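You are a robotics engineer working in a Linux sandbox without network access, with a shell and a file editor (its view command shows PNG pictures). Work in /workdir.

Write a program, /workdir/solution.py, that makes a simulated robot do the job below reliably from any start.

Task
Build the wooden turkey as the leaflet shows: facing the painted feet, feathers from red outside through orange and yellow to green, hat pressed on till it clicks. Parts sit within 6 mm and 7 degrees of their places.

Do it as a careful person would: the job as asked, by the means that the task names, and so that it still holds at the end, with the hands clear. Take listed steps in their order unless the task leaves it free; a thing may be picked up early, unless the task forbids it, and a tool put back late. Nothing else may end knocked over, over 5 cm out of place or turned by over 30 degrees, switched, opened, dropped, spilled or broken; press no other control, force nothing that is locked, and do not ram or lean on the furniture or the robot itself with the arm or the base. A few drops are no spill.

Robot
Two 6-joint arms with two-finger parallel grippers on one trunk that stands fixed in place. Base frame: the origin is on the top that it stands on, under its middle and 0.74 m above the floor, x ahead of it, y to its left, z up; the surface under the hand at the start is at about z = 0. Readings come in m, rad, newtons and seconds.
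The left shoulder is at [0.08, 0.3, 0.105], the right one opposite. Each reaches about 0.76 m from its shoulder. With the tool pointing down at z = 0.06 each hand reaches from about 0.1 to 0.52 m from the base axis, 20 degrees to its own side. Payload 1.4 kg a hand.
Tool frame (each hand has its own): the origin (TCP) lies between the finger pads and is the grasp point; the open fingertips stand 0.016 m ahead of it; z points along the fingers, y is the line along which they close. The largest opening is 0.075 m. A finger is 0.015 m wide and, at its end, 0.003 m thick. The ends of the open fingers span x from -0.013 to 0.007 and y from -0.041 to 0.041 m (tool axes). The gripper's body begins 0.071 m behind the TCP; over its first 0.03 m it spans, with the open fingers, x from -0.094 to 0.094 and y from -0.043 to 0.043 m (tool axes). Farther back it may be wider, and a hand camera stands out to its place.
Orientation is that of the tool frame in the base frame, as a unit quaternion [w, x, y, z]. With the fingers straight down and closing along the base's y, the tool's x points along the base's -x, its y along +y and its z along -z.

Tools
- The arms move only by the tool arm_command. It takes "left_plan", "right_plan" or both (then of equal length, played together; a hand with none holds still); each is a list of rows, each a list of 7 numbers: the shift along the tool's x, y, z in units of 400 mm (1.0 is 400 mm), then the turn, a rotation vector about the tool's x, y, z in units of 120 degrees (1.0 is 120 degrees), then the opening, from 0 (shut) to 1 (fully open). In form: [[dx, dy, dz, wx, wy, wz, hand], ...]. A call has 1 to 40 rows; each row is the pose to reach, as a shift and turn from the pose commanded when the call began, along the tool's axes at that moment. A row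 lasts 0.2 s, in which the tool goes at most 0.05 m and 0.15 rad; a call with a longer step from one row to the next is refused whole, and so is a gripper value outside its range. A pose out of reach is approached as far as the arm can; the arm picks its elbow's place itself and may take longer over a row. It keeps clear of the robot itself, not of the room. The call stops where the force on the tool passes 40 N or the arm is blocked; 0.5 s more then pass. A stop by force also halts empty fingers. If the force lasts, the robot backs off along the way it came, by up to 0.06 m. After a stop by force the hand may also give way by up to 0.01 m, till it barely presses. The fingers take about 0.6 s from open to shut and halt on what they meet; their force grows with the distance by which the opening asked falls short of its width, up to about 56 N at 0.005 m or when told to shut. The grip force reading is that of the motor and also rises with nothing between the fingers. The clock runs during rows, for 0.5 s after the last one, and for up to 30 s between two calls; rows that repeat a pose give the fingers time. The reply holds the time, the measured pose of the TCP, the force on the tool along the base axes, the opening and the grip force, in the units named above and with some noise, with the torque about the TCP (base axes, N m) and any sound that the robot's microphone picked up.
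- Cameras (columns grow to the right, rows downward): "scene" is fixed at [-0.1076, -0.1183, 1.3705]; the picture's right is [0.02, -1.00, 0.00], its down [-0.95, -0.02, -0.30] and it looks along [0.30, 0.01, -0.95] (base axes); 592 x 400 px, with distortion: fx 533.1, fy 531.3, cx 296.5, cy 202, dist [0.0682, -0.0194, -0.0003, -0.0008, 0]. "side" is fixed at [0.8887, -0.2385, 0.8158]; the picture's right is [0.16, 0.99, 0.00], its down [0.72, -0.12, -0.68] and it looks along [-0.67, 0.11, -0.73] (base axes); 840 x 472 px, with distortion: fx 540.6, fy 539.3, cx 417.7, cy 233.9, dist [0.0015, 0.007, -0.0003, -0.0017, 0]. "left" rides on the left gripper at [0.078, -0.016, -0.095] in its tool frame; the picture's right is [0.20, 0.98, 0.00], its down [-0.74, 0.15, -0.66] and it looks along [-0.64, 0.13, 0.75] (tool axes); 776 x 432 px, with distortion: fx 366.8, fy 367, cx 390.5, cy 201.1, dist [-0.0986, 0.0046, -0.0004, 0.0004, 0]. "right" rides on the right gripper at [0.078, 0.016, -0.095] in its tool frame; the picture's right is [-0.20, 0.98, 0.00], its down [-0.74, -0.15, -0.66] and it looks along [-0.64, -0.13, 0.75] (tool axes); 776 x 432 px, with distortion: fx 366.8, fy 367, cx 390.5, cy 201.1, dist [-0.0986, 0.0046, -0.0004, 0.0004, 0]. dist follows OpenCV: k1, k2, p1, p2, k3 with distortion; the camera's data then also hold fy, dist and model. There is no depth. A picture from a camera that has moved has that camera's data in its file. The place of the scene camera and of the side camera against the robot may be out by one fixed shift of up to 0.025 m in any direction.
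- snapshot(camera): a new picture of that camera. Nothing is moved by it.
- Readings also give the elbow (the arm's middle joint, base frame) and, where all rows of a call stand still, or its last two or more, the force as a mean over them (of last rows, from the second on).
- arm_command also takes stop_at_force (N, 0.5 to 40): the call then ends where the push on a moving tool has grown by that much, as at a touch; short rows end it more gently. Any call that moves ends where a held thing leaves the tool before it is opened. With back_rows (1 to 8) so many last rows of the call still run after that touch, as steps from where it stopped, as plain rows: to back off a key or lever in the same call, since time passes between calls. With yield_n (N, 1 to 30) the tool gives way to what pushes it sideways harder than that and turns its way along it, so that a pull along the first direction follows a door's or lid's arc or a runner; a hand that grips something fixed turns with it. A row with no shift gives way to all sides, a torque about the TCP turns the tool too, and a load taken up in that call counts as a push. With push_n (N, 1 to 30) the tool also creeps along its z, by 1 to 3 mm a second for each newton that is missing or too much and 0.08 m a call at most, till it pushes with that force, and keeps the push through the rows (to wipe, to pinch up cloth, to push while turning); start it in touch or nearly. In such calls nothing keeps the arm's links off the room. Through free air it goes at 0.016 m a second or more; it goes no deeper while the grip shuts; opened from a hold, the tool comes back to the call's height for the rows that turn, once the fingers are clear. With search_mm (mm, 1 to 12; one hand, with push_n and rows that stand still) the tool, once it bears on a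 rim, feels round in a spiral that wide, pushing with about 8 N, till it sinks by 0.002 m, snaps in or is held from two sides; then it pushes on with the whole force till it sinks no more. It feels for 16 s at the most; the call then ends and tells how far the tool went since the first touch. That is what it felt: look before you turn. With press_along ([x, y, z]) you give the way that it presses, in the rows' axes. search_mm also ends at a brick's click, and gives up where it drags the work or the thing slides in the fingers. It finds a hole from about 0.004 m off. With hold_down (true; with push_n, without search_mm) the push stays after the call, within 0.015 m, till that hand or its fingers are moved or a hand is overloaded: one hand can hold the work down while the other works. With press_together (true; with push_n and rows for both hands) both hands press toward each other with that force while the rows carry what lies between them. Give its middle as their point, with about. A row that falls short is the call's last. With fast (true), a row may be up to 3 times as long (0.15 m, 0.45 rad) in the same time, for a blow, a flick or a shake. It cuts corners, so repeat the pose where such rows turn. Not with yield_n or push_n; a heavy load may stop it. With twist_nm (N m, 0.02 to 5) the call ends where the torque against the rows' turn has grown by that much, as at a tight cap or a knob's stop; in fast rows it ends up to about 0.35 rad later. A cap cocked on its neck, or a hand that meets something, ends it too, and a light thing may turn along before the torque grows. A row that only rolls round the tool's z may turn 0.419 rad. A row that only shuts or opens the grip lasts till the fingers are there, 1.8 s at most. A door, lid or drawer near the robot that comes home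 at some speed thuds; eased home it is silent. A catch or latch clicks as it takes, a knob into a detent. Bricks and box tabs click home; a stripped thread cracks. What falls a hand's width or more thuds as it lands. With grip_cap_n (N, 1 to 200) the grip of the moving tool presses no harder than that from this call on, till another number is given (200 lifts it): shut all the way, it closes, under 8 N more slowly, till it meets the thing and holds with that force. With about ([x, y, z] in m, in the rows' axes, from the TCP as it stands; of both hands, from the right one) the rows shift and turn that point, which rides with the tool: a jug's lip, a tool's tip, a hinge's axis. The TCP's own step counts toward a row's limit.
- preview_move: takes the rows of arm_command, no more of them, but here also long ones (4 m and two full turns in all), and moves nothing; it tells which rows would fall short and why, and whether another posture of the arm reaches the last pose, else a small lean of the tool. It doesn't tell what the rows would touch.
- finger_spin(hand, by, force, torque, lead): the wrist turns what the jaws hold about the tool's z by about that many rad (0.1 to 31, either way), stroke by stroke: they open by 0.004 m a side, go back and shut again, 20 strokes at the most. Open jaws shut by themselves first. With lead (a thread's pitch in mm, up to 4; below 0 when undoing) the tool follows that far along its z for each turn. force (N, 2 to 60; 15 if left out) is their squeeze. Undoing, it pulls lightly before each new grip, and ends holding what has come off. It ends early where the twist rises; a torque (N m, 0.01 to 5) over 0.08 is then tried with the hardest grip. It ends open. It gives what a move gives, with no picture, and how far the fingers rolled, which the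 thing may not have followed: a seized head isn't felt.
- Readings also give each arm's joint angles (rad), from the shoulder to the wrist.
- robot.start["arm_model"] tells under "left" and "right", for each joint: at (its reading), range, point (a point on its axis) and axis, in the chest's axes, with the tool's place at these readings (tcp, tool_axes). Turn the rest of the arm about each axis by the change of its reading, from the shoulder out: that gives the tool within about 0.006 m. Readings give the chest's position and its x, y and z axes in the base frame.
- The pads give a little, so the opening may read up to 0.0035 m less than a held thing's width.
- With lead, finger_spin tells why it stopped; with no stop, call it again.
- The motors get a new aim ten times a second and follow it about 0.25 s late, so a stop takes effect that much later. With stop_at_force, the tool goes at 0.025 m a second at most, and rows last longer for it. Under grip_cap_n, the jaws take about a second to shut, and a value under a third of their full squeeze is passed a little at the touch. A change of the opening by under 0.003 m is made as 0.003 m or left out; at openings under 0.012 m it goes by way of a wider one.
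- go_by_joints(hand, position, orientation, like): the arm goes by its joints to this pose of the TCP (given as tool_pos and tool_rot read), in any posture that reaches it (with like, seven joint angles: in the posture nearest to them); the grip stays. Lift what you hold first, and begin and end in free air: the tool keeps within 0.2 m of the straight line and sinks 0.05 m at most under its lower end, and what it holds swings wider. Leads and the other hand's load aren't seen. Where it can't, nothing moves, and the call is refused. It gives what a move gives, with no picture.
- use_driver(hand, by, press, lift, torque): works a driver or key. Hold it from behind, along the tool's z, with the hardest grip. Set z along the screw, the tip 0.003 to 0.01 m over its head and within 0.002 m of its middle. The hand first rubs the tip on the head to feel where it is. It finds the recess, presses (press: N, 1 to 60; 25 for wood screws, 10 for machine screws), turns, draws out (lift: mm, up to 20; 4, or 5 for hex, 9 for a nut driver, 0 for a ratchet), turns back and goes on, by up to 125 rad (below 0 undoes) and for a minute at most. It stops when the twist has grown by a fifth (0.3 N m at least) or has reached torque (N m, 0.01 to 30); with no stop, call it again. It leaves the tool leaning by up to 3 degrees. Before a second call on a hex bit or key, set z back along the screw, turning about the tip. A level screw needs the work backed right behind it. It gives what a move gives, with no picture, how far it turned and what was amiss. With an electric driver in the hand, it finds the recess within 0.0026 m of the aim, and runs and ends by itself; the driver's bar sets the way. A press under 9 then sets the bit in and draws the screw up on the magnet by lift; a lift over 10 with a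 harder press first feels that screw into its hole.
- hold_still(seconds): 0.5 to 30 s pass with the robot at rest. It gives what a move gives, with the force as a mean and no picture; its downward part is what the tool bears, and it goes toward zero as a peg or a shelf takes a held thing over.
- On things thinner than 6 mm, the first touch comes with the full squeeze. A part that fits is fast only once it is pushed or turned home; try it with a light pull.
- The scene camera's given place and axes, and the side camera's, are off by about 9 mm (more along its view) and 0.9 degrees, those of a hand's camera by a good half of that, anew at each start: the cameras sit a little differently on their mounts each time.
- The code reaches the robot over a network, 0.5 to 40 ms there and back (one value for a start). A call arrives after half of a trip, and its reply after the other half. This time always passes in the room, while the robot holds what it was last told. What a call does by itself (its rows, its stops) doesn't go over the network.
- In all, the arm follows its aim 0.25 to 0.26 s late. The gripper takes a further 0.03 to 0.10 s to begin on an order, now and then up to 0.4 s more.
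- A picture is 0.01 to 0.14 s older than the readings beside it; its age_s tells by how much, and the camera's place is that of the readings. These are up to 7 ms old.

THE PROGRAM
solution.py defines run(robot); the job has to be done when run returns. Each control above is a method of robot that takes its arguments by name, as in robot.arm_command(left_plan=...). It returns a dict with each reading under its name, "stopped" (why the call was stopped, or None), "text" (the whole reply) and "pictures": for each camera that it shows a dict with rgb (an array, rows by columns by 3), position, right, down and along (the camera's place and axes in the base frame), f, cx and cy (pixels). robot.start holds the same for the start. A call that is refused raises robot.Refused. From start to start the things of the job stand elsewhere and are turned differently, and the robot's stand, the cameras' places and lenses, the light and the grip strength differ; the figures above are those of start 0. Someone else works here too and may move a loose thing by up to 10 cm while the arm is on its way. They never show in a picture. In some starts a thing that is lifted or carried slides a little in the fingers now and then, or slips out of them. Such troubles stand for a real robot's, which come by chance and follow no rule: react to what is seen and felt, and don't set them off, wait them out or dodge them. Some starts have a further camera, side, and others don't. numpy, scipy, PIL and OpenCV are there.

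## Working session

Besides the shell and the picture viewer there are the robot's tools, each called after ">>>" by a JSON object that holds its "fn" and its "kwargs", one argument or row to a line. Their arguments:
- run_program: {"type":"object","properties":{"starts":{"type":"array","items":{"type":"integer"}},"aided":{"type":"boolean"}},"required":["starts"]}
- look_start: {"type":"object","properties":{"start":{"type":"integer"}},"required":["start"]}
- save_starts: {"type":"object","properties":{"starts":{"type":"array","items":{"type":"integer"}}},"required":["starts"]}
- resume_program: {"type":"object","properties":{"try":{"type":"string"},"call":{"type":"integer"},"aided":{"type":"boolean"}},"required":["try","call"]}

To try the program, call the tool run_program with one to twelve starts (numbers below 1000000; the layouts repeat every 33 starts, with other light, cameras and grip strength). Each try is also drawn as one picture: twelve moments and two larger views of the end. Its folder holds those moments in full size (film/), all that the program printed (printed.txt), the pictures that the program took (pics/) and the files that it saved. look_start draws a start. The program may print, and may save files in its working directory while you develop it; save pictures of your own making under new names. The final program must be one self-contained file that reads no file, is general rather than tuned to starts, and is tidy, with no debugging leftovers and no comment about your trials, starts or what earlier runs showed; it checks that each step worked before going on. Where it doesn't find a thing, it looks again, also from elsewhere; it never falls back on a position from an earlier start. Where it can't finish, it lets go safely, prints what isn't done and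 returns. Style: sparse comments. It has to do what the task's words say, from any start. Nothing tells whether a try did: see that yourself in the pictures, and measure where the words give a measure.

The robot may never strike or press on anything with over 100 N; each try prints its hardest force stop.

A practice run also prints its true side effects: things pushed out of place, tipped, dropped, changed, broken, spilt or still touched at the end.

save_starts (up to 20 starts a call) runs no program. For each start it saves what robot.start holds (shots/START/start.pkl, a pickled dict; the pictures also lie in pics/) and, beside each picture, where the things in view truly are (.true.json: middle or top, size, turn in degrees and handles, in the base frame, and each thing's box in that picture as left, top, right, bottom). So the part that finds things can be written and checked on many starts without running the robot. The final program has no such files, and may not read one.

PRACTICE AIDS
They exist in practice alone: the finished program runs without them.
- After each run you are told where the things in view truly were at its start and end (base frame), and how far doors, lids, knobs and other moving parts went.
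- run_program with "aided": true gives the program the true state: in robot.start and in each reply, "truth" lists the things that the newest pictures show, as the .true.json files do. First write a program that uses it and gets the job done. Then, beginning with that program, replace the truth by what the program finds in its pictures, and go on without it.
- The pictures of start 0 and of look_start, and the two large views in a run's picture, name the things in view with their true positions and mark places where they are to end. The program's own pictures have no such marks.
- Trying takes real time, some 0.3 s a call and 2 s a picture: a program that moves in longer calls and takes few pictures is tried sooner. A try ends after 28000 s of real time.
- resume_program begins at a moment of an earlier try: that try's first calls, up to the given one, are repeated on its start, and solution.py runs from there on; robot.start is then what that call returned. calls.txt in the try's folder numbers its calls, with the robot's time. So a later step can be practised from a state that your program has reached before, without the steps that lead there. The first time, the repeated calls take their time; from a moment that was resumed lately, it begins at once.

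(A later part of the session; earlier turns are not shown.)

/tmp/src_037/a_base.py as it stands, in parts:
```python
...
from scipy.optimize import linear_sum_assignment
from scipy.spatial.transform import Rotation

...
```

```bash
cd /workdir; cat src/h_plan.py src/g_space.py
```

```text
from g_space import *

# ---------------------------------------------------------------- choosing grasps

STANDOFF = 0.055
HOVER = 0.014
POKE_HEIGHT = 0.05
HANDOVER_COST = 1.6
HANDOVER_GAPE = 0.02
HAT_FORCES = range(6, 37, 3)
SQUARE = [(np.eye(4), 0)]
ASKEW = SQUARE + [(pose(-0.003 * Z, rot(axis * rad(a * way))), a / 10) for axis, a in ((X, 7), (X, 14), (Z, 18)) for way in (1, -1)]


def squeeze_cost(room, clear):
    """Cost of little room to the joints' ends and little clearance; infinite where there is too little."""
    cost = (np.maximum(0.3 - room, 0) / 0.2) ** 2 + (np.maximum(0.008 - clear, 0) / 0.005) ** 2
    return np.where((room > 0.03) & (clear > 0.0012), cost, np.inf)


class Hold:
    """One way for a hand to hold a part at a site: the tool stands at site @ turn @ grasp, and comes and goes by back."""

    def __init__(self, hand, grasp, turn, cost, opening=OPENING, back=None):
        self.hand, self.grasp, self.turn, self.cost, self.opening, self.back = hand, grasp, turn, cost, opening, back

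    def tool(self, site):
        return site @ self.turn @ self.grasp.pose

    def key(self):
        return self.hand, self.grasp


class Site:
    """A pose where a part stands or is to stand, and the straight way out of it."""

    def __init__(self, thing, T, socket=None, seating=False):
        self.thing, self.pose, self.seating = thing, T, seating
        self.axis = Z if socket is None else socket[:3, 2]
        self.rise = 0.012 if socket is None else max(thing.kind.tenon, thing.kind.depth) + HOVER
        self.force = 24 if seating and thing.name == "hat" else 0


def site_of(thing):
    return Site(thing, thing.pose(), thing.parent and thing.parent.pose() @ thing.socket)


def holds(world, site, hand, grasps, grace=0.0, skews=SQUARE):
    """The ways in which the hand can reach a site with these grasps, take or leave the part and go, cheapest first."""
    thing, arm = site.thing, world.arms[hand]
    space = Space(world, hand, alone=True, ignore=[thing])
    options = [Hold(hand, g, t @ g.pose @ skew_ @ inv(g.pose), g.cost + cost) for g in grasps for t in thing.kind.turns for skew_, cost in skews]
    tools = np.array([h.tool(site.pose) for h in options])
    stages = [arm.solve(shifted(tools, site.axis * site.rise * s)) for s in (0, 0.5, 1)]
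    room = np.min([r for _, r in stages], 0) + 20 * grace
    if site.force:
        pressed = stages[0][0] + joint_loads(arm.frames(stages[0][0]), site.pose[:3, 3], -site.force * site.axis) / STIFFNESS
        room = np.minimum(room, np.minimum(pressed - Q_LOW, Q_HIGH - pressed).min(1) + 0.1)
    slant = (1 + tools[:, :3, 2] @ site.axis) * (0.9 if site.seating else 0.3)
    out = []
    for width in {g.width for g in grasps}:
        k = np.flatnonzero((room > 0.03) & [h.grasp.width == width for h in options])
        clear = np.full(len(k), 0.012)
        for Q, _ in stages:
            if len(k):
                clear = np.minimum(clear, space.of_arm(Q[k], width, 0.012) + grace)
                k, clear = k[clear > 0.0012], clear[clear > 0.0012]
        best = np.full(len(k), np.inf)
        for gape in (0.03, 0.016, 0.008) + ((0.004,) if site.seating else ()):
            opening = min(width + gape, OPENING)
            for way, length in ((0, STANDOFF), (1, STANDOFF), (0, 0.6 * STANDOFF), (6, STANDOFF), (1, 0.6 * STANDOFF)):
                j = np.flatnonzero(best > squeeze_cost(room[k], clear) + 1.0)
                if not len(j):
                    continue
                T = tools[k[j]]
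                back = unit(-T[:, :3, 2] + way * 1.5 * site.axis) * length
                solved = [arm.solve(shifted(T, back * s)) for s in (0, 0.3, 0.6, 1)]
                free = space.of_arm(np.concatenate([q for q, _ in solved]), opening, 0.012, [(thing.shape, site.pose, -0.002)])
                free = free.reshape(4, -1).min(0) + grace
                costs = squeeze_cost(np.minimum(room[k[j]], solved[-1][1] + 0.06 + 20 * grace), np.minimum(clear[j], free))
                costs += 0.1 * min(way, 2) + 10 * (STANDOFF - length) + 8 * (0.03 - gape)
                for i, cost, b in zip(j, costs, back):
                    if cost < best[i]:
                        best[i], options[k[i]].opening, options[k[i]].back = cost, opening, b
        k, best = k[np.isfinite(best)], best[np.isfinite(best)]
        if len(k):
            leaving = arm.solve(shifted(tools[k], np.array([options[i].back for i in k])))[0]
            crowd = space.from_rests(np.concatenate([stages[0][0][k], stages[2][0][k], leaving]), 0.06).reshape(-1, 3, len(k)).min(1).max(0)
            for i, cost in zip(k[crowd > 0.01], (best + ((0.06 - crowd) / 0.018) ** 2)[crowd > 0.01]):
                options[i].cost += cost + slant[i] + world.ill_fame(hand, tools[i])
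                out.append(options[i])
    return sorted(out, key=lambda h: h.cost)


class Meeting:
    """A pose of the part at which one hand passes it to the other."""

    def __init__(self, site, giver, taker):
        self.site, self.giver, self.taker = site, giver, taker


def coming(hand, T, width):
    """The open gripper's shapes on its way to the poses T."""
    backed = np.concatenate([T @ pose(-Z * d) for d in (0, 0.02, 0.04)])
    return slackened(hand_shapes(hand, backed, min(width + HANDOVER_GAPE, OPENING)))


def apart(hold, others):
    """Clearance between a gripper and others of one width on the same part, whichever of the two comes or goes."""
    hand, width = others[0].hand, others[0].grasp.width
    T = inv(np.array([h.tool(np.eye(4)) for h in others])) @ hold.tool(np.eye(4))
    shut = {h: slackened(hand_shapes(h, np.eye(4), w)) for h, w in ((hand, width), (hold.hand, hold.grasp.width))}
    out = clearance(slackened(hand_shapes(hand, inv(T), width)), shut[hold.hand], 0.012)
    for mover, poses, held_width in ((hand, inv(T), width), (hold.hand, T, hold.grasp.width)):
        k = np.flatnonzero(out > 0.003)
        if len(k):
            moving = clearance(coming(mover, poses[k], held_width), shut[other_hand(mover)], 0.012)
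            out[k] = np.minimum(out[k], moving.reshape(3, -1).min(0))
    return out


def meeting(world, thing, giver, taker):
    """A pose of the part that both hands reach well, or None."""
    count, rng = 3000, world.rng
    sites = np.tile(np.eye(4), (count, 1, 1))
    sites[:, :3, :3] = Rotation.random(count, rng).as_matrix()
    sites[:, :3, 3] = rng.uniform([0.2, -0.14, 0.2], [0.46, 0.14, 0.42], (count, 3))
    k, room, angles = np.arange(count), np.full(count, 0.45), {}
    for hold in (giver, taker):
        for back in (0, STANDOFF):
            q, r = world.arms[hold.hand].solve(hold.tool(sites[k]) @ pose(-Z * back))
            angles[hold.hand, back] = np.zeros((count, 6))
            angles[hold.hand, back][k], room[k] = q, np.minimum(room[k], r)
            k = k[room[k] > 0.1]
    k = k[np.argsort(-room[k] + 0.3 * sites[k, 2, 3])[:14]]
    if not len(k):
        return None
    clear = np.full(len(k), 0.025)
    for hold, other in ((giver, taker), (taker, giver)):
        space = Space(world, hold.hand, alone=True, ignore=[thing])
        standing = slackened(space.other.shapes(angles[other.hand, 0][k]))
        for back in (0, STANDOFF):
            Q = angles[hold.hand, back][k]
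            clear = np.minimum(clear, space.of_arm(Q, hold.grasp.width + HANDOVER_GAPE, 0.025))
            clear = np.minimum(clear, clearance(slackened(space.arm.shapes(Q))[8:], standing, 0.025))
        clear = np.minimum(clear, clearance([(thing.shape, sites[k], 0)], space.obstacles() + standing[8:], 0.025))
    best = np.argmax(np.minimum(clear, 0.02) * 20 + room[k] - 9 * (clear < 0.01))
    return Meeting(sites[k[best]], giver, taker) if clear[best] >= 0.01 else None


def partners(thing, hold, grasps):
    """Holds of the other hand to or from which the part can be passed, turned against this one, each at that cost."""
    hold, turns = Hold(hold.hand, hold.grasp, np.eye(4), 0), thing.kind.turns[::max(1, len(thing.kind.turns) // 4)]
    options = [Hold(other_hand(hold.hand), g, t, g.cost + HANDOVER_COST) for g in grasps for t in turns
               if (t @ g.pose)[:3, 2] @ hold.grasp.pose[:3, 2] < 0.5]
    for width in {h.grasp.width for h in options}:
        group = [h for h in options if h.grasp.width == width]
        for partner, clear in zip(group, apart(hold, group)):
            partner.cost += float(squeeze_cost(1, clear - 0.002))
    return [h for h in options if np.isfinite(h.cost)]


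class Route:
    """How a part gets from a first hold, through any meetings of the hands, to the hold that sets it in."""

    def __init__(self, cost, thing, first, meetings, last):
        self.cost, self.thing, self.first, self.meetings, self.last = cost, thing, first, meetings, last


def route(world, starts, ends):
    """The cheapest route found from any of the starts (pairs of part and hold) to any of the ends, or None."""
    firsts = {}
    for thing, hold in sorted(starts, key=lambda s: s[1].cost):
        firsts.setdefault(hold.key(), (thing, hold))
    if not firsts:
        return None
    sample, heap, settled, order = starts[0][0], [], set(), itertools.count()
    grasps = {hand: list(dict.fromkeys(sample.kind.grasps + [g for h, g in firsts if h == hand])) for hand in HANDS}
    ranked, seconds = [hold for _, hold in firsts.values()], {}
    for hold in ranked[:4] + ranked[4::len(ranked) // 8 + 1]:
        for partner in partners(sample, hold, grasps[other_hand(hold.hand)]):
            seconds.setdefault(partner.key(), hold.cost + partner.cost - partner.grasp.cost)
    hands = {hand for hand, _ in firsts}

    def push(cost, hold, taker, meetings, last):
        """Queue a hold with the cost from it to the end, by that and a guess at the cost of getting to it."""
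        first, entry = firsts.get(hold.key()), (cost, hold, taker, meetings, last)
        if first:
            heapq.heappush(heap, (cost + first[1].cost - hold.grasp.cost, next(order), first, entry))
        guess = seconds.get(hold.key(), ranked[0].cost + HANDOVER_COST * (2.6 if hold.hand in hands else 3.3))
        heapq.heappush(heap, (cost + guess, next(order), None, entry))

    for end in ends:
        push(end.cost, end, None, [], end)
    effort = 0
    while heap and effort < 300:
        total, _, first, (cost, hold, taker, meetings, last) = heapq.heappop(heap)
        if hold.key() in settled and not first:
            continue
        effort += 1
        if taker:
            taker = Hold(taker.hand, taker.grasp, inv(hold.turn), 0, min(taker.grasp.width + HANDOVER_GAPE, OPENING))
            meetings = [meeting(world, sample, Hold(hold.hand, hold.grasp, np.eye(4), 0), taker)] + meetings
        if None in meetings:
            continue
        if first:
            return Route(total, *first, meetings, last)
        settled.add(hold.key())
        for giver in partners(sample, hold, grasps[other_hand(hold.hand)]):
            push(cost + giver.cost, giver, hold, meetings, last)
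    return None


def pushed(shape, T, point, way):
    """The poses through which a loose part goes when a point of it is pushed along a level way."""
    gyration, poses = 0.75 * shape.radius, [T]
    for share in np.arange(8) / 8:
        middle = apply(poses[-1], shape.middle)
        lever = np.cross(Z, point + share * way - middle) / gyration
        slip = (way - lever * (lever @ way) / (1 + lever @ lever)) / 8
        poses.append(pose(middle + slip, rot(Z * (lever @ slip) / gyration)) @ pose(-middle) @ poses[-1])
    return np.array(poses)


def settled(thing, T):
    """The pose at rest on the table that is nearest to T."""
    up = max((T[:3, :3] @ (rest @ t)[2, :3] for rest in thing.kind.rests for t in thing.kind.turns), key=lambda v: v[2])
    R = rot(unit(np.cross(up, Z)) * math.acos(min(up[2], 1))) @ T[:3, :3]
    return shifted(lying(thing.shape, R), apply(T, thing.shape.middle) * [1, 1, 0])


def poke(world, thing, hand, point, way):
    """The tool's pose from which the shut fingers can come down beside a point of a part and push it, or None."""
    arm, rng, tools = world.arms[hand], world.rng, []
    for depth in np.repeat([0.008, 0.003, -0.002], 25):
        down = unit(rng.normal(size=3) * [0.25, 0.25, 0] - Z)
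        tip = np.append((point - 0.018 * unit(way))[:2], max(point[2] - depth, 0.002) + 0.007 * math.hypot(*down[:2]))
        tools.append(frame(tip - 0.0154 * down, down, rng.normal(size=3)))
    tools, space = np.array(tools), Space(world, hand, alone=True, ignore=[thing])
    for offset in (0 * Z, 0.02 * Z, POKE_HEIGHT * Z, 0.4 * way, 0.7 * way, way + 0.018 * unit(way), way + POKE_HEIGHT * Z):
        Q, room = arm.solve(shifted(tools, offset))
        tools, Q = tools[room > 0.15], Q[room > 0.15]
        if len(tools):
            tools = tools[space.of_arm(Q, 0, 0.01, [] if offset[:2].any() else [(thing.shape, thing.pose(), 0.004)]) > 0.0012]
        if not len(tools):
            return None
    return tools[np.argmin(tools[:, 2, 3] + 0.1 * tools[:, 2, 2])]


def shove(world, thing):
    """A push that leaves a loose part freer, best where it can be gripped: hand, tool pose, way and the part's pose after it."""
    T, rng, options, pushes = thing.pose(), world.rng, [], []
    points, others = apply(T, thing.shape.probes), Space(world, "left", alone=True, ignore=[thing]).obstacles()[1:]
    for _ in range(300):
        way = rot(Z * rng.uniform(0, 2 * math.pi)) @ X
        lane = points[np.abs((points - rng.choice(points)) @ np.cross(Z, way)) < 0.005]
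        front = lane[lane @ way < (lane @ way).min() + 0.004]
        point, way = front[front[:, 2].argmin()], way * rng.uniform(0.025, 0.07)
        poses = pushed(thing.shape, T, point, way)
        poses = np.concatenate([poses, [settled(thing, poses[-1])]])
        clear = clearance([(thing.shape, poses, 0)], others)
        if clear[:-1].min() > min(clear[0], 0.003) - 0.001:
            end = poses[-1 if clear[-1] > 0 else -2]
            reach = min(np.linalg.norm((apply(end, thing.shape.middle) - foot - 0.27 * X)[:2]) for foot in FOOT.values())
            options.append((0.3 * reach - max(clear[-1], 0) + 0.03 * rng.random(), point, way, end))
    for _, point, way, end in sorted(options, key=lambda o: o[0]):
        for hand in sorted(HANDS, key=lambda h: np.linalg.norm(point - FOOT[h])):
            tool = poke(world, thing, hand, point, way)
            if tool is not None:
                grips = [h for taker in HANDS for h in holds(world, Site(thing, end), taker, thing.kind.grasps)]
                pushes.append((sum(math.exp(-h.cost / 2) for h in grips), hand, tool, way, end))
                break
        if len(pushes) == 25:
            break
    return max(pushes, key=lambda p: p[0])[1:] if pushes else None


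class Step:
    """One step of the leaflet: a kind of part goes into a socket of another."""

    def __init__(self, world, name, owner, mouth):
        self.world, self.name, self.kind, self.owner = world, name, KINDS[name], owner
        self.socket, self.failures = self.kind.home(mouth), 0

    def pose(self):
        return self.owner.pose() @ self.socket

    def part(self):
        """The part that sits in this place, if any."""
        for thing in self.world.named(self.name):
            if thing.known() and thing.parent is self.owner:
                distance, angle = min((gap(thing.local @ t, self.socket) for t in self.kind.turns), key=lambda g: g[1])
                if distance < 0.0045 and angle < rad(10):
                    return thing
        return None

    def ends(self, thing, hand, grasps, grace=0.0):
        return holds(self.world, Site(thing, self.pose(), self.pose(), True), hand, grasps, grace)

    def route_from_rest(self, parts):
        """The best route for one of these parts from where it is; fingers may come askew to a loose one if need be."""
        ends = [h for hand in HANDS for h in self.ends(parts[0], hand, self.kind.grasps)]
        best = None
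        for grace, skews in ((0, SQUARE), (0, ASKEW), (0.002, ASKEW)):
            if best is None or best.first.cost > 2.5 and not grace:
                starts = [(t, h) for t in parts for hand in HANDS
                          for h in holds(self.world, site_of(t), hand, self.kind.grasps, grace, SQUARE if t.parent else skews)]
                best = route(self.world, starts, ends) or best
        return best

    def route_from_hand(self, arm):
        thing = arm.held
        actual = Grasp(inv(thing.local), arm.grasp.width, arm.grasp.cost)
        start = [(thing, Hold(arm.hand, actual, np.eye(4), actual.cost))]
        direct = self.ends(thing, arm.hand, [actual]) or self.ends(thing, arm.hand, [actual], 0.002)
        return route(self.world, start, direct + [h for hand in HANDS for h in self.ends(thing, hand, self.kind.grasps)])


def build_steps(world):
    stand, tail, body, head = (world.named(n)[0] for n in ("stand", "tail", "body", "head"))
    steps = [("tail", stand, TAIL_SLOT), ("body", stand, BODY_SLOT)] + [("wing", body, s) for s in WING_SOCKETS]
    steps += [("head", body, NECK_SOCKET), ("hat", head, HAT_SEAT)]
    steps += [(FEATHERS[3 - abs(k)], tail, FAN_SOCKETS[k]) for k in (-3, 3, -2, 2, -1, 1, 0)]
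    return [Step(world, *s) for s in steps]
from f_find import *

# ---------------------------------------------------------------- free space and paths

SLAB = lump(box((-2000, 2000), (-2000, 2000), (-500, 0)))
SLACKS = (0, 0, 0.001, 0.001, 0.003, 0.003, 0.005, 0.006, 0.008, 0.01, 0.01)
FAR = 0.03
PARKED = np.array([0, -0.75, 1.85, 1.2, 0, 0])
RESTS = np.array([PARKED, [0, -0.35, 1.0, 0.4, 0, 0], [0.7, -0.75, 1.85, 1.2, 0, 0], [1.5, 0.1, 0.9, 0.4, 0, 0]])


def clearance(movers, obstacles, cap=FAR):
    """Least distance, up to cap, for each of n moments. Both lists hold (shape, pose, slack); movers have n poses."""
    out = np.full(len(movers[0][1]), cap)
    to_local = inv(np.array([np.broadcast_to(T, movers[0][1].shape) for _, T, _ in obstacles])
                   if any(T.ndim == 3 for _, T, _ in obstacles) else np.array([T[None] for _, T, _ in obstacles]))
    middles, halves, slacks = (np.array(c)[:, None] for c in zip(*[(s.middle, s.half, k) for s, _, k in obstacles]))
    for shape, T, slack in movers:
        centre = T[:, :3, :3] @ shape.middle + T[:, :3, 3]
        local = (to_local[..., :3, :3] @ centre[..., None])[..., 0] + to_local[..., :3, 3]
        apart = np.linalg.norm(np.maximum(np.abs(local - middles) - halves, 0), axis=-1) - shape.radius - slack - slacks
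        for m in np.flatnonzero((apart < out).any(1)):
            n = np.flatnonzero((apart[m] < out) & (out > -0.004))
            if len(n):
                M = (to_local[m, n] if to_local.shape[1] > 1 else to_local[m]) @ T[n]
                points = shape.probes @ np.swapaxes(M[:, :3, :3], 1, 2) + M[:, None, :3, 3]
                both = slack + slacks[m, 0]
                out[n] = np.minimum(out[n], obstacles[m][0].distance(points, cap + both).min(1) - both)
    return out


def slackened(shapes, extra=0.0):
    return [(s, T, k + extra) for (s, T), k in zip(shapes, SLACKS)]


class Space:
    """Where one arm is free to be. The other arm counts where it stands, unless alone is set."""

    def __init__(self, world, hand, alone=False, ignore=()):
        self.world, self.arm = world, world.arms[hand]
        self.other = other = world.arms[other_hand(hand)]
        self.things = [t for t in world.known() if t is not self.arm.held and t not in ignore and not (alone and t is other.held)]
        sides = np.concatenate([apply(t.pose(), t.shape.corners)[:, 1] for t in world.known() if t.parent is None] + [[0.345, -0.8]])
        self.edges = sides.min() - 0.1, sides.max() + 0.08
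        self.fixed = [(SLAB, np.eye(4), 0), (POLE, np.eye(4), 0.012), (FOOT_SHAPE, other.foot.local, 0.005),
                      (SLAB, frame(self.edges[0] * Y, Y, Z), 0), (SLAB, frame(self.edges[1] * Y, -Y, Z), 0),
                      (SLAB, frame(-0.25 * X, X, Z), 0)]
        if not alone:
            self.fixed += slackened(other.shapes(), 0.002)

    def obstacles(self, without=()):
        return self.fixed + [(t.shape, t.pose(), 0.012 if t.name == "leaflet" else 0) for t in self.things if t not in without]

    def of_arm(self, Q, width, cap=FAR, extra=()):
        """Clearance of the arm at true joint angles Q from the room, and from itself as the robot reckons it."""
        out = clearance(slackened(arm_shapes(self.arm.hand, self.arm.frames(Q), width)), self.obstacles() + list(extra), cap)
        frames = link_frames(self.arm.hand, Q - self.arm.errors[:6])
        shapes = slackened(arm_shapes(self.arm.hand, frames, width))
        own = [(LINK_SHAPES[1], frames[:, 1], -0.004), (FOOT_SHAPE, pose(FOOT[self.arm.hand]), 0.011)]
        out = np.minimum(out, clearance(shapes[:8] + shapes[10:], own, cap) + 0.003)
        out = np.minimum(out, clearance(shapes[7:8], [(LINK_SHAPES[2], frames[:, 2], -0.015)], cap) + 0.003)
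        ahead = (frames[:, 4, :2, 3] - FOOT[self.arm.hand][:2]) * np.column_stack([np.cos(Q[:, 0]), np.sin(Q[:, 0])])
        return np.where(ahead.sum(1) > 0.05, out, -1)

    def of_load(self, Q, shape, local, cap=FAR):
        frames = self.arm.frames(Q)
        own = [(LINK_SHAPES[i], frames[:, i], 0) for i in (1, 2)] + [(FOOT_SHAPE, self.arm.foot.local, 0)]
        load = [(shape, frames[:, 6] @ local, 0)]
        return np.minimum(clearance(load, self.obstacles(), cap), clearance(load, own, cap))

    def at(self, Q, cap=FAR):
        out, held = self.of_arm(Q, self.arm.width, cap), self.arm.held
        return out if held is None else np.minimum(out, self.of_load(Q, held.shape, held.local, cap))

    def from_other(self, Q, cap):
        """Clearance from the other arm's links."""
        return clearance(slackened(self.arm.shapes(Q)), slackened(self.other.shapes())[6:], cap)

    def rests(self):
        """The postures in which the other arm can wait."""
        rests = RESTS * [Q_SIGN[self.arm.hand][0], 1, 1, 1, 1, 1]
        return rests[(Space(self.world, self.other.hand, alone=True).at(rests) > 0.02) | (rests[:, 0] == 0)]

    def from_rests(self, Q, cap):
        """Clearance from the other arm in each of its waiting postures."""
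        shapes = slackened(self.arm.shapes(Q))
        return np.array([clearance(shapes, slackened(self.other.shapes(rest)), cap) for rest in self.rests])

    def path(self, goal, margin, growth, barred):
        """Corners of a free path in joint space from where the arm is that stays away from the barred angles, or None."""
        start, rng = self.arm.angles(), self.world.rng
        ends = np.array([start, goal])
        offsets = self.arm.errors[:6]
        low, high = Q_LOW + np.maximum(offsets, 0) + 0.06, Q_HIGH + np.minimum(offsets, 0) - 0.06
        low[2] = CRANK + 0.5
        rules = [(self.at, margin, growth), (self.from_other, 3 * margin, 1.25 * growth)]
        rules += [(lambda Q, cap, q=q: np.minimum(sweep(Q - q), cap), 0.12, 0.3) for q in barred]
        rules = [(measure, wanted, slope, measure(ends, wanted) - 0.0015) for measure, wanted, slope in rules]

        def reach(a, b):
            """The share of the way from a to b that is free; near the ends, less clearance will do."""
            Q = between(a, b)
            for part in np.array_split(np.arange(len(Q)), len(Q) // 25 + 1):
                gone = sweep(Q[part, None] - ends)
                blocked = np.any([measure(Q[part], wanted + 0.001) < np.minimum((at_ends + slope * gone).min(1), wanted)
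                                  for measure, wanted, slope, at_ends in rules], 0)
                if blocked.any():
                    return max(part[blocked.argmax()] - 2, 0) / len(Q)
            return 1.0

        def shorten(corners):
            out = corners[:1]
            while len(corners) > 1:
                k = next(k for k in range(len(corners) - 1, 0, -1) if k == 1 or reach(corners[0], corners[k]) == 1)
                corners = corners[k:]
                out.append(corners[0])
            return out

        if reach(start, goal) == 1:
            return [start, goal]
        trees = [[[start]], [[goal]]]
        for attempt in range(400):
            grown, met = trees[attempt % 2], trees[1 - attempt % 2]
            aim = self.escape(grown[0][0], attempt // 2, low, high)
            if aim is None:
                mix = rng.uniform(0, 1, 6)
                aim = np.clip(mix * start + (1 - mix) * goal + rng.normal(size=6) * (0.3 + attempt / 250) - 0.3 * np.eye(6)[1], low, high)
            branch = grown[0] if attempt < 10 else min(grown, key=lambda b: sweep(b[-1] - aim))
            share = reach(branch[-1], aim)
            if share * sweep(aim - branch[-1]) < 0.02:
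                continue
            branch = branch + [branch[-1] + share * (aim - branch[-1])]
            grown.append(branch)
            for other in sorted(met, key=lambda b: sweep(b[-1] - branch[-1]))[:2]:
                if reach(branch[-1], other[-1]) == 1:
                    corners = branch + other[::-1]
                    return shorten(corners if attempt % 2 == 0 else corners[::-1])
        return None

    def escape(self, q, attempt, low, high):
        """Likely first moves out of a tight place."""
        if attempt in (0, 3):
            return np.clip(q - np.eye(6)[1] * (0.5 + 0.1 * attempt), low, high)
        if attempt in (1, 2, 4):
            T = self.arm.frames(q)[6]
            out, room = self.arm.solve(shifted(T, 0.08 * {1: Z, 2: -T[:3, 2], 4: unit(FOOT[self.arm.hand] * Y - T[:3, 3] * Y) + Z / 2}[attempt]))
            return np.clip(out, low, high) if room > -0.3 else None
        return None


def sweep(change):
    """About how far parts of the arm move for a change of the joint angles."""
    return np.linalg.norm(change * [0.5, 0.5, 0.45, 0.3, 0.25, 0.16], axis=-1)


def between(a, b, spacing=0.014):
    return np.linspace(a, b, int(sweep(b - a) / spacing) + 2)
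```

```bash
cd /workdir; head -5 src/b_shapes.py; sed -i '/^from scipy.spatial import ConvexHull$/d' src/b_shapes.py; sed -i 's/^from scipy.spatial.transform import Rotation$/from scipy.spatial import ConvexHull\nfrom scipy.spatial.transform import Rotation/' src/a_base.py; head -5 src/b_shapes.py; cd dev; (timeout 500 python3 sim.py 25 27 28 29 > /tmp/simA.txt 2>&1 &) ; timeout 500 python3 sim.py 30 40 52 > /tmp/simB.txt 2>&1; sleep 45; cat /tmp/simA.txt /tmp/simB.txt | cut -c1-400
```

```text
from a_base import *
from scipy.spatial import ConvexHull

# ---------------------------------------------------------------- shapes

from a_base import *

# ---------------------------------------------------------------- shapes

PAINTS = ("grey", "black", "stand", "pine", "body", "head", "wing", "red", "orange", "yellow", "green", "paper")
25 (0.41,0.22, 179) ta bo wi wi>> he ha re> re or or ye ye gr  62s sweep 66
27 (0.33,-0.22, 170) ta bo wi wi>> he ha re>> re or or ye>> ye gr  45s sweep 76
28 (0.33,-0.18,-178) ta bo wi wi>> he ha re>> re>> or or ye ye gr  46s sweep 76
29 (0.32,0.27,  88) ta bo wi wi>> he> ha re re or or>> ye ye gr  44s sweep 79
30 (0.23,0.04,  22) ta bo wi>> wi>> he>> ha re>> re or>>> or ye ye gr  40s sweep 86
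40 (0.18,-0.00, 116) ta bo wi>> wi he ha re>> re or>> or ye>> ye gr  115s sweep 89
52 (0.18,0.02, 112) ta bo wi>> wi he ha re> re>> or or ye>> ye gr  89s sweep 85
```

>>> {"fn": "run_program", "kwargs": {
  "starts": [42,43,44,45,46,47,48,49]
}}

```text
start 42: the program ran to its end; ended at 1111 s after 838 calls; force stops 0; side effects: none; picture: runs/039_start42/film.png
truly, at the start (base frame, m): turkey stand middle [0.325, -0.175, 0.013], turned 142.0 degrees; tail block middle [0.334, -0.473, 0.069], turned -114.0 degrees; turkey body middle [0.071, -0.517, 0.053], turned -7.0 degrees; turkey wing middle [0.204, -0.398, 0.032], turned 66.0 degrees; turkey wing middle [0.159, -0.497, 0.032], turned -114.0 degrees; turkey head middle [0.299, -0.682, 0.009], turned -43.0 degrees; red feather middle [0.302, 0.072, 0.076], turned -91.0 degrees; orange feather middle [0.393, 0.152, 0.076], turned -91.0 degrees; yellow feather middle [0.391, -0.01, 0.076], turned -91.0 degrees; green feather middle [0.303, 0.126, 0.076], turned -91.0 degrees; yellow feather middle [0.393, 0.098, 0.076], turned -91.0 degrees; orange feather middle [0.301, 0.018, 0.076], turned -91.0 degrees; red feather middle [0.392, 0.044, 0.076], turned -91.0 degrees; turkey hat middle [0.345, 0.261, 0.015], turned 43.0 degrees; turkey leaflet middle [0.582, -0.143, 0.133], turned -88.0 degrees; feather holder middle [0.344, 0.071, 0.011], turned -91.0 degrees
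truly, at the end (base frame, m): turkey stand middle [0.326, -0.175, 0.013], turned 142.0 degrees; tail block middle [0.298, -0.211, 0.069], turned -38.0 degrees; turkey body middle [0.335, -0.164, 0.065], turned -38.0 degrees; turkey wing middle [0.382, -0.201, 0.079], turned -38.0 degrees; turkey wing middle [0.287, -0.127, 0.079], turned 142.0 degrees; turkey head middle [0.338, -0.16, 0.148], turned 142.0 degrees; red feather middle [0.367, -0.266, 0.137], turned -38.0 degrees; orange feather middle [0.248, -0.171, 0.158], turned -38.0 degrees; yellow feather middle [0.326, -0.232, 0.172], turned -38.0 degrees; green feather middle [0.298, -0.213, 0.177], turned -38.0 degrees; yellow feather middle [0.271, -0.189, 0.172], turned -38.0 degrees; orange feather middle [0.348, -0.25, 0.158], turned -38.0 degrees; red feather middle [0.228, -0.157, 0.137], turned 142.0 degrees; turkey hat middle [0.335, -0.164, 0.205], turned -11.0 degrees; parts holder middle [0.249, -0.479, 0.013], turned -114.0 degrees; feather holder middle [0.344, 0.071, 0.011], turned -91.0 degrees
body: the right arm was stopped: stopped in row 5 (right hand): the held thing left the tool; the commanded pose is now the measured one
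wing: the wing does not sit in the fingers as it should
The turkey is built.

start 43: the program ran to its end; ended at 897 s after 731 calls; force stops 0; side effects: none; picture: runs/039_start43/film.png
truly, at the start (base frame, m): turkey stand middle [0.366, -0.182, 0.013], turned -57.0 degrees; tail block middle [0.465, -0.529, 0.069], turned -96.0 degrees; turkey body middle [0.192, -0.312, 0.053], turned -73.0 degrees; turkey wing middle [0.317, -0.5, 0.032], turned 84.0 degrees; turkey wing middle [0.307, -0.608, 0.032], turned -96.0 degrees; turkey head middle [0.464, -0.37, 0.009], turned 82.0 degrees; red feather middle [0.34, 0.071, 0.076], turned -68.0 degrees; orange feather middle [0.393, 0.18, 0.076], turned -68.0 degrees; yellow feather middle [0.454, 0.03, 0.076], turned -68.0 degrees; green feather middle [0.32, 0.121, 0.076], turned -68.0 degrees; yellow feather middle [0.413, 0.13, 0.076], turned -68.0 degrees; orange feather middle [0.36, 0.021, 0.076], turned -68.0 degrees; red feather middle [0.434, 0.08, 0.076], turned -68.0 degrees; turkey hat middle [0.136, -0.016, 0.015], turned 0.0 degrees; feather holder middle [0.379, 0.087, 0.011], turned -68.0 degrees; turkey leaflet middle [0.674, -0.216, 0.133], turned -91.0 degrees
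truly, at the end (base frame, m): turkey stand middle [0.366, -0.181, 0.013], turned -57.0 degrees; tail block middle [0.404, -0.157, 0.069], turned -57.0 degrees; turkey body middle [0.354, -0.19, 0.065], turned 123.0 degrees; turkey wing middle [0.386, -0.241, 0.079], turned -57.0 degrees; turkey wing middle [0.321, -0.139, 0.079], turned 123.0 degrees; turkey head middle [0.349, -0.193, 0.148], turned -57.0 degrees; red feather middle [0.356, -0.083, 0.137], turned -57.0 degrees; orange feather middle [0.369, -0.103, 0.158], turned -57.0 degrees; yellow feather middle [0.422, -0.186, 0.172], turned -57.0 degrees; green feather middle [0.404, -0.156, 0.177], turned -58.0 degrees; yellow feather middle [0.385, -0.127, 0.172], turned -57.0 degrees; orange feather middle [0.437, -0.211, 0.158], turned 123.0 degrees; red feather middle [0.451, -0.231, 0.137], turned -57.0 degrees; turkey hat middle [0.354, -0.19, 0.205], turned -50.0 degrees; feather holder middle [0.379, 0.087, 0.011], turned -68.0 degrees; parts holder middle [0.387, -0.561, 0.013], turned -96.0 degrees
The turkey is built.

start 44: the program ran to its end; ended at 980 s after 886 calls; force stops 0; side effects: none; picture: runs/039_start44/film.png
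truly, at the start (base frame, m): turkey stand middle [0.356, -0.204, 0.013], turned -8.0 degrees; tail block middle [0.433, -0.41, 0.069], turned -85.0 degrees; turkey body middle [0.537, -0.427, 0.053], turned -114.0 degrees; turkey wing middle [0.283, -0.409, 0.032], turned 95.0 degrees; turkey wing middle [0.293, -0.518, 0.032], turned -85.0 degrees; turkey head middle [0.164, -0.408, 0.009], turned -119.0 degrees; red feather middle [0.273, 0.166, 0.076], turned -109.0 degrees; orange feather middle [0.384, 0.214, 0.076], turned -109.0 degrees; yellow feather middle [0.332, 0.061, 0.076], turned -109.0 degrees; green feather middle [0.29, 0.212, 0.076], turned -109.0 degrees; yellow feather middle [0.367, 0.163, 0.076], turned -109.0 degrees; orange feather middle [0.256, 0.115, 0.076], turned -109.0 degrees; red feather middle [0.35, 0.112, 0.076], turned -109.0 degrees; turkey hat middle [0.49, 0.156, 0.015], turned 25.0 degrees; feather holder middle [0.313, 0.153, 0.011], turned -109.0 degrees; parts holder middle [0.362, -0.457, 0.013], turned -85.0 degrees
truly, at the end (base frame, m): turkey stand middle [0.356, -0.204, 0.013], turned -8.0 degrees; tail block middle [0.363, -0.159, 0.069], turned -9.0 degrees; turkey body middle [0.354, -0.219, 0.065], turned 172.0 degrees; turkey wing middle [0.414, -0.227, 0.079], turned -8.0 degrees; turkey wing middle [0.295, -0.209, 0.079], turned 172.0 degrees; turkey head middle [0.353, -0.224, 0.148], turned -9.0 degrees; red feather middle [0.45, -0.172, 0.137], turned 171.0 degrees; orange feather middle [0.426, -0.167, 0.158], turned 171.0 degrees; yellow feather middle [0.329, -0.155, 0.172], turned 171.0 degrees; green feather middle [0.365, -0.161, 0.177], turned 171.0 degrees; yellow feather middle [0.397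, -0.165, 0.172], turned 171.0 degrees; orange feather middle [0.3, -0.147, 0.158], turned 171.0 degrees; red feather middle [0.276, -0.145, 0.137], turned 172.0 degrees; turkey hat middle [0.354, -0.219, 0.205], turned 18.0 degrees; feather holder middle [0.314, 0.153, 0.011], turned -109.0 degrees; parts holder middle [0.362, -0.457, 0.013], turned -85.0 degrees
head: the head is not as it was thought to be
head: the right arm cannot follow the way planned
The turkey is built.

start 45: the program ran to its end; ended at 810 s after 725 calls; force stops 0; side effects: none; picture: runs/039_start45/film.png
truly, at the start (base frame, m): turkey stand middle [0.377, -0.149, 0.013], turned 118.0 degrees; tail block middle [0.466, -0.469, 0.069], turned -89.0 degrees; turkey body middle [0.209, -0.422, 0.053], turned 18.0 degrees; turkey wing middle [0.315, -0.458, 0.032], turned 91.0 degrees; turkey wing middle [0.317, -0.567, 0.032], turned -89.0 degrees; turkey head middle [0.291, -0.344, 0.01], turned -120.0 degrees; red feather middle [0.24, 0.107, 0.076], turned -87.0 degrees; orange feather middle [0.326, 0.193, 0.076], turned -87.0 degrees; yellow feather middle [0.334, 0.031, 0.076], turned -87.0 degrees; green feather middle [0.237, 0.161, 0.076], turned -87.0 degrees; yellow feather middle [0.328, 0.139, 0.076], turned -87.0 degrees; orange feather middle [0.243, 0.053, 0.076], turned -87.0 degrees; red feather middle [0.331, 0.085, 0.076], turned -87.0 degrees; turkey hat middle [0.111, 0.01, 0.015], turned 72.0 degrees; parts holder middle [0.391, -0.511, 0.013], turned -89.0 degrees; feather holder middle [0.282, 0.109, 0.011], turned -87.0 degrees
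truly, at the end (base frame, m): turkey stand middle [0.377, -0.149, 0.013], turned 118.0 degrees; tail block middle [0.337, -0.17, 0.069], turned -63.0 degrees; turkey body middle [0.39, -0.142, 0.065], turned 118.0 degrees; turkey wing middle [0.362, -0.089, 0.079], turned 118.0 degrees; turkey wing middle [0.418, -0.195, 0.079], turned -62.0 degrees; turkey head middle [0.393, -0.14, 0.148], turned 118.0 degrees; red feather middle [0.377, -0.248, 0.137], turned -63.0 degrees; orange feather middle [0.308, -0.113, 0.158], turned -63.0 degrees; yellow feather middle [0.354, -0.2, 0.172], turned -63.0 degrees; green feather middle [0.337, -0.17, 0.177], turned 116.0 degrees; yellow feather middle [0.321, -0.139, 0.172], turned -63.0 degrees; orange feather middle [0.364, -0.228, 0.158], turned -63.0 degrees; red feather middle [0.297, -0.091, 0.137], turned -63.0 degrees; turkey hat middle [0.386, -0.144, 0.205], turned -70.0 degrees; feather holder middle [0.282, 0.11, 0.011], turned -87.0 degrees; parts holder middle [0.391, -0.511, 0.013], turned -89.0 degrees
The turkey is built.

start 46: the program ran to its end; ended at 920 s after 771 calls; force stops 0; side effects: none; picture: runs/039_start46/film.png
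truly, at the start (base frame, m): turkey stand middle [0.314, -0.173, 0.013], turned 85.0 degrees; tail block middle [0.445, -0.43, 0.069], turned -90.0 degrees; turkey body middle [0.543, -0.548, 0.053], turned 22.0 degrees; turkey wing middle [0.295, -0.415, 0.032], turned 90.0 degrees; turkey wing middle [0.295, -0.525, 0.032], turned -90.0 degrees; turkey head middle [0.432, -0.65, 0.009], turned -32.0 degrees; red feather middle [0.271, 0.103, 0.076], turned -115.0 degrees; orange feather middle [0.387, 0.137, 0.076], turned -115.0 degrees; yellow feather middle [0.317, -0.009, 0.076], turned -115.0 degrees; green feather middle [0.294, 0.151, 0.076], turned -115.0 degrees; yellow feather middle [0.364, 0.089, 0.076], turned -115.0 degrees; orange feather middle [0.248, 0.054, 0.076], turned -115.0 degrees; red feather middle [0.34, 0.04, 0.076], turned -115.0 degrees; turkey hat middle [0.191, 0.255, 0.015], turned -86.0 degrees; parts holder middle [0.37, -0.47, 0.013], turned -90.0 degrees; feather holder middle [0.309, 0.085, 0.011], turned -115.0 degrees
truly, at the end (base frame, m): turkey stand middle [0.314, -0.173, 0.013], turned 85.0 degrees; tail block middle [0.27, -0.169, 0.069], turned 85.0 degrees; turkey body middle [0.33, -0.174, 0.065], turned 85.0 degrees; turkey wing middle [0.334, -0.114, 0.079], turned 85.0 degrees; turkey wing middle [0.325, -0.234, 0.079], turned -95.0 degrees; turkey head middle [0.336, -0.175, 0.148], turned 85.0 degrees; red feather middle [0.277, -0.081, 0.137], turned -95.0 degrees; orange feather middle [0.274, -0.106, 0.158], turned -95.0 degrees; yellow feather middle [0.265, -0.204, 0.172], turned -95.0 degrees; green feather middle [0.27, -0.169, 0.177], turned -95.0 degrees; yellow feather middle [0.272, -0.135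, 0.172], turned -95.0 degrees; orange feather middle [0.262, -0.233, 0.158], turned -95.0 degrees; red feather middle [0.263, -0.257, 0.137], turned -95.0 degrees; turkey hat middle [0.333, -0.174, 0.205], turned 18.0 degrees; parts holder middle [0.37, -0.47, 0.013], turned -90.0 degrees; feather holder middle [0.309, 0.085, 0.011], turned -115.0 degrees
The turkey is built.

start 47: the program ran to its end; ended at 920 s after 808 calls; force stops 0; side effects: none; picture: runs/039_start47/film.png
truly, at the start (base frame, m): turkey stand middle [0.206, -0.056, 0.013], turned 71.0 degrees; tail block middle [0.374, -0.379, 0.069], turned -118.0 degrees; turkey body middle [0.544, -0.418, 0.053], turned -24.0 degrees; turkey wing middle [0.249, -0.296, 0.032], turned 62.0 degrees; turkey wing middle [0.197, -0.392, 0.032], turned -118.0 degrees; turkey head middle [0.122, -0.452, 0.012], turned 149.0 degrees; red feather middle [0.347, 0.232, 0.076], turned -86.0 degrees; orange feather middle [0.434, 0.313, 0.076], turned -87.0 degrees; yellow feather middle [0.442, 0.156, 0.076], turned -86.0 degrees; green feather middle [0.344, 0.286, 0.076], turned -86.0 degrees; yellow feather middle [0.436, 0.269, 0.076], turned -86.0 degrees; orange feather middle [0.35, 0.178, 0.076], turned -86.0 degrees; red feather middle [0.438, 0.21, 0.076], turned -86.0 degrees; turkey hat middle [0.243, 0.129, 0.015], turned -22.0 degrees; feather holder middle [0.389, 0.234, 0.011], turned -86.0 degrees; parts holder middle [0.289, -0.379, 0.013], turned -118.0 degrees
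truly, at the end (base frame, m): turkey stand middle [0.206, -0.056, 0.013], turned 71.0 degrees; tail block middle [0.163, -0.042, 0.069], turned -108.0 degrees; turkey body middle [0.22, -0.061, 0.065], turned 72.0 degrees; turkey wing middle [0.238, -0.003, 0.079], turned 72.0 degrees; turkey wing middle [0.201, -0.118, 0.079], turned -108.0 degrees; turkey head middle [0.224, -0.062, 0.148], turned 72.0 degrees; red feather middle [0.136, -0.126, 0.137], turned -108.0 degrees; orange feather middle [0.183, 0.019, 0.158], turned 72.0 degrees; yellow feather middle [0.153, -0.075, 0.172], turned 72.0 degrees; green feather middle [0.163, -0.042, 0.177], turned 72.0 degrees; yellow feather middle [0.175, -0.009, 0.172], turned -108.0 degrees; orange feather middle [0.143, -0.102, 0.158], turned 72.0 degrees; red feather middle [0.191, 0.042, 0.137], turned -108.0 degrees; turkey hat middle [0.22, -0.061, 0.205], turned 37.0 degrees; parts holder middle [0.289, -0.379, 0.013], turned -118.0 degrees; feather holder middle [0.39, 0.235, 0.011], turned -86.0 degrees
wing: the right arm was stopped: stopped in row 6 (right hand): the held thing left the tool; the commanded pose is now the measured one
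The turkey is built.

start 48: the program ran to its end; ended at 989 s after 835 calls; force stops 0; side effects: none; picture: runs/039_start48/film.png
truly, at the start (base frame, m): turkey stand middle [0.411, -0.076, 0.013], turned -150.0 degrees; tail block middle [0.468, -0.348, 0.069], turned -96.0 degrees; turkey body middle [0.192, -0.309, 0.053], turned 156.0 degrees; turkey wing middle [0.32, -0.317, 0.032], turned 84.0 degrees; turkey wing middle [0.308, -0.425, 0.032], turned -96.0 degrees; turkey head middle [0.162, -0.436, 0.009], turned -23.0 degrees; red feather middle [0.285, 0.212, 0.076], turned -91.0 degrees; orange feather middle [0.376, 0.296, 0.076], turned -91.0 degrees; yellow feather middle [0.373, 0.134, 0.076], turned -91.0 degrees; green feather middle [0.286, 0.271, 0.076], turned -91.0 degrees; yellow feather middle [0.375, 0.242, 0.076], turned -91.0 degrees; orange feather middle [0.284, 0.163, 0.076], turned -91.0 degrees; red feather middle [0.374, 0.188, 0.076], turned -91.0 degrees; turkey hat middle [0.207, 0.176, 0.015], turned 104.0 degrees; parts holder middle [0.389, -0.38, 0.013], turned -96.0 degrees; feather holder middle [0.327, 0.216, 0.011], turned -91.0 degrees
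truly, at the end (base frame, m): turkey stand middle [0.411, -0.076, 0.013], turned -150.0 degrees; tail block middle [0.434, -0.115, 0.069], turned -150.0 degrees; turkey body middle [0.404, -0.063, 0.065], turned -149.0 degrees; turkey wing middle [0.351, -0.093, 0.079], turned -149.0 degrees; turkey wing middle [0.455, -0.032, 0.079], turned 31.0 degrees; turkey head middle [0.401, -0.059, 0.148], turned -149.0 degrees; red feather middle [0.358, -0.159, 0.137], turned -150.0 degrees; orange feather middle [0.378, -0.146, 0.158], turned -150.0 degrees; yellow feather middle [0.464, -0.096, 0.172], turned -150.0 degrees; green feather middle [0.435, -0.116, 0.177], turned -149.0 degrees; yellow feather middle [0.403, -0.131, 0.172], turned -150.0 degrees; orange feather middle [0.489, -0.081, 0.158], turned -150.0 degrees; red feather middle [0.51, -0.07, 0.137], turned -150.0 degrees; turkey hat middle [0.403, -0.063, 0.205], turned 44.0 degrees; feather holder middle [0.328, 0.216, 0.011], turned -91.0 degrees; parts holder middle [0.389, -0.38, 0.013], turned -96.0 degrees
The turkey is built.

start 49: the program ran to its end; ended at 1086 s after 944 calls; force stops 0; side effects: none; picture: runs/039_start49/film.png
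truly, at the start (base frame, m): turkey stand middle [0.236, -0.114, 0.013], turned -32.0 degrees; tail block middle [0.445, -0.331, 0.069], turned -90.0 degrees; turkey body middle [0.419, -0.551, 0.053], turned -67.0 degrees; turkey wing middle [0.295, -0.316, 0.032], turned 90.0 degrees; turkey wing middle [0.295, -0.425, 0.032], turned -90.0 degrees; turkey head middle [0.448, -0.113, 0.009], turned 88.0 degrees; red feather middle [0.34, 0.242, 0.076], turned -83.0 degrees; orange feather middle [0.42, 0.333, 0.076], turned -83.0 degrees; yellow feather middle [0.434, 0.175, 0.076], turned -83.0 degrees; green feather middle [0.336, 0.294, 0.076], turned -83.0 degrees; yellow feather middle [0.426, 0.279, 0.076], turned -83.0 degrees; orange feather middle [0.346, 0.188, 0.076], turned -83.0 degrees; red feather middle [0.432, 0.225, 0.076], turned -83.0 degrees; turkey hat middle [0.234, 0.062, 0.015], turned -68.0 degrees; feather holder middle [0.382, 0.247, 0.011], turned -83.0 degrees; parts holder middle [0.37, -0.37, 0.013], turned -90.0 degrees
truly, at the end (base frame, m): turkey stand middle [0.236, -0.114, 0.013], turned -32.0 degrees; tail block middle [0.26, -0.077, 0.069], turned -32.0 degrees; turkey body middle [0.229, -0.127, 0.065], turned -32.0 degrees; turkey wing middle [0.28, -0.159, 0.079], turned -32.0 degrees; turkey wing middle [0.177, -0.096, 0.079], turned 148.0 degrees; turkey head middle [0.226, -0.132, 0.148], turned -32.0 degrees; red feather middle [0.186, -0.03, 0.137], turned -32.0 degrees; orange feather middle [0.316, -0.108, 0.158], turned -32.0 degrees; yellow feather middle [0.232, -0.056, 0.172], turned -32.0 degrees; green feather middle [0.259, -0.076, 0.177], turned 148.0 degrees; yellow feather middle [0.29, -0.094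, 0.172], turned 148.0 degrees; orange feather middle [0.207, -0.041, 0.158], turned -32.0 degrees; red feather middle [0.335, -0.123, 0.137], turned -32.0 degrees; turkey hat middle [0.229, -0.127, 0.205], turned -22.0 degrees; parts holder middle [0.37, -0.37, 0.013], turned -90.0 degrees; feather holder middle [0.382, 0.247, 0.011], turned -83.0 degrees
wing: the wing is not as it was thought to be
yellow: the yellow does not go home
The turkey is built.
```

```bash
cd /workdir; N=14 W=170 dev/S 039; ls runs/039_start42 | grep -v "^v0\|^state" 
```

```text
## 039_start42 time 1311 1168 838 1110.6 click True ho 2 helper 7 short 1 1 1 1 0 0 0 0 -3 -3 1 1 3 3 -0 -0 1 1 4 4 
  SHIFT 66 stand on table [-2.  -9.3 -0. ] 0deg
  SHIFT 66 rack on table [-3.2 -9.  -0.1] 0deg
  SHIFT 66 quiver on table [-1.  -9.4 -0. ] 0deg
  SHIFT 66 body on table [-3.5 -8.5 -0. ] 0deg
  SHIFT 66 head on table [-5.2 -9.9  2.6] 3deg
  SHIFT 66 hat on table [-0.2 -9.7 -0. ] 0deg
!!! MISHAP call 84 the right arm was stopped: stopped in row 5 (right hand): the held thing left the tool; the commanded pose is now the measured one
  FOUND body in right at [  51.8 -545.    52.9] z [-0. -0.  1.] in None was None
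  FOUND hat in left at [345.7 246.1  14.8] z [ 0. -0.  1.] in None was [345.2 248.3  16.5]
!!! MISHAP call 167 the wing does not sit in the fingers as it should
  SHIFT 305 head on table [-1.5 -1.3 -9.9] 180deg
  SHIFT 767 yellow in hand [0.7 0.5 3.9] 2deg
## 039_start43 time 1066 910 731 897.3 click True ho 5 helper 5 short 1 1 1 1 -2 -2 2 2 5 5 1 1 1 1 2 2 -1 -1 -0 -0 
  SHIFT 29 head on table [ 2.6  0.5 -9.6] 180deg
  SHIFT 154 wing in hand [-4.2  0.8  5.2] 1deg
  SHIFT 157 wing in hand [ 6.8 -0.6 -5.1] 6deg
  SHIFT 161 wing in hand [-2.  -0.4 -1.2] 8deg
## 039_start44 time 1186 1022 886 980.1 click True ho 10 helper 7 short -1 -1 0 0 0 0 1 1 0 0 1 1 1 1 -0 -0 0 0 -0 -0 
!!! MISHAP call 299 the head is not as it was thought to be
  FOUND head in right at [ 155.9 -403.3    9.2] z [-0.9  0.5  0.2] in None was [ 154.5 -407.5   13.8]
!!! MISHAP call 320 the right arm cannot follow the way planned
## 039_start45 time 985 848 725 810.0 click True ho 6 helper 3 short 2 2 1 1 1 1 1 1 3 3 -0 -0 2 2 -4 -4 2 2 0 0 
  FOUND wing in right at [ 319.9 -455.6   32.1] z [-0. -0.  1.] in rack was None
## 039_start46 time 1091 936 771 920.3 click True ho 6 helper 4 short 1 1 2 2 1 1 -1 -1 2 2 0 0 0 0 -0 -0 1 1 0 0 
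## 039_start47 time 1117 938 808 920.2 click True ho 8 helper 3 short 0 0 2 2 0 0 -4 -4 2 2 0 0 -3 -3 2 2 1 1 -0 -0 
  REPLY 176 stopped in row 6 (right hand): the held thing left the tool; the commanded pose is now the measured one | heard: thud / stopped in row 6 (right hand): the hel
!!! MISHAP call 176 the right arm was stopped: stopped in row 6 (right hand): the held thing left the tool; the commanded pose is now the measured one
  FOUND wing in scene at [293.7  82.7   3. ] z [0.9 0.3 0. ] in None was None
  SHIFT 328 head in hand [ 1.6 -2.2 -1.1] 10deg
## 039_start48 time 1166 1036 835 989.3 click True ho 7 helper 7 short 0 0 0 0 0 0 1 1 2 2 -0 -0 -0 -0 -2 -2 0 0 -1 -1 
  SHIFT 603 stand on table [ 5.3  4.6 -0.2] 0deg
  SHIFT 606 stand on table [-5.1 -4.1  0.5] 0deg
  SHIFT 670 yellow in hand [-6.9 -1.6  8.2] 7deg
  SHIFT 682 yellow in hand [ 5.4  0.2 -3.5] 1deg
## 039_start49 time 1314 1152 944 1085.5 click True ho 12 helper 4 short 0 0 1 1 0 0 -1 -1 2 2 1 1 2 2 1 1 -2 -2 1 1 
  SHIFT 157 wing in hand [-9.  -1.8  0.7] 3deg
!!! MISHAP call 161 the wing is not as it was thought to be
  SHIFT 168 wing in hand [ 8.9 -0.1 -0.4] 1deg
!!! MISHAP call 839 the yellow does not go home
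calls.txt
film
film.png
log.txt
pics
printed.txt
rec.pkl
solution.py
```

View /workdir/runs/039_start42/film.png

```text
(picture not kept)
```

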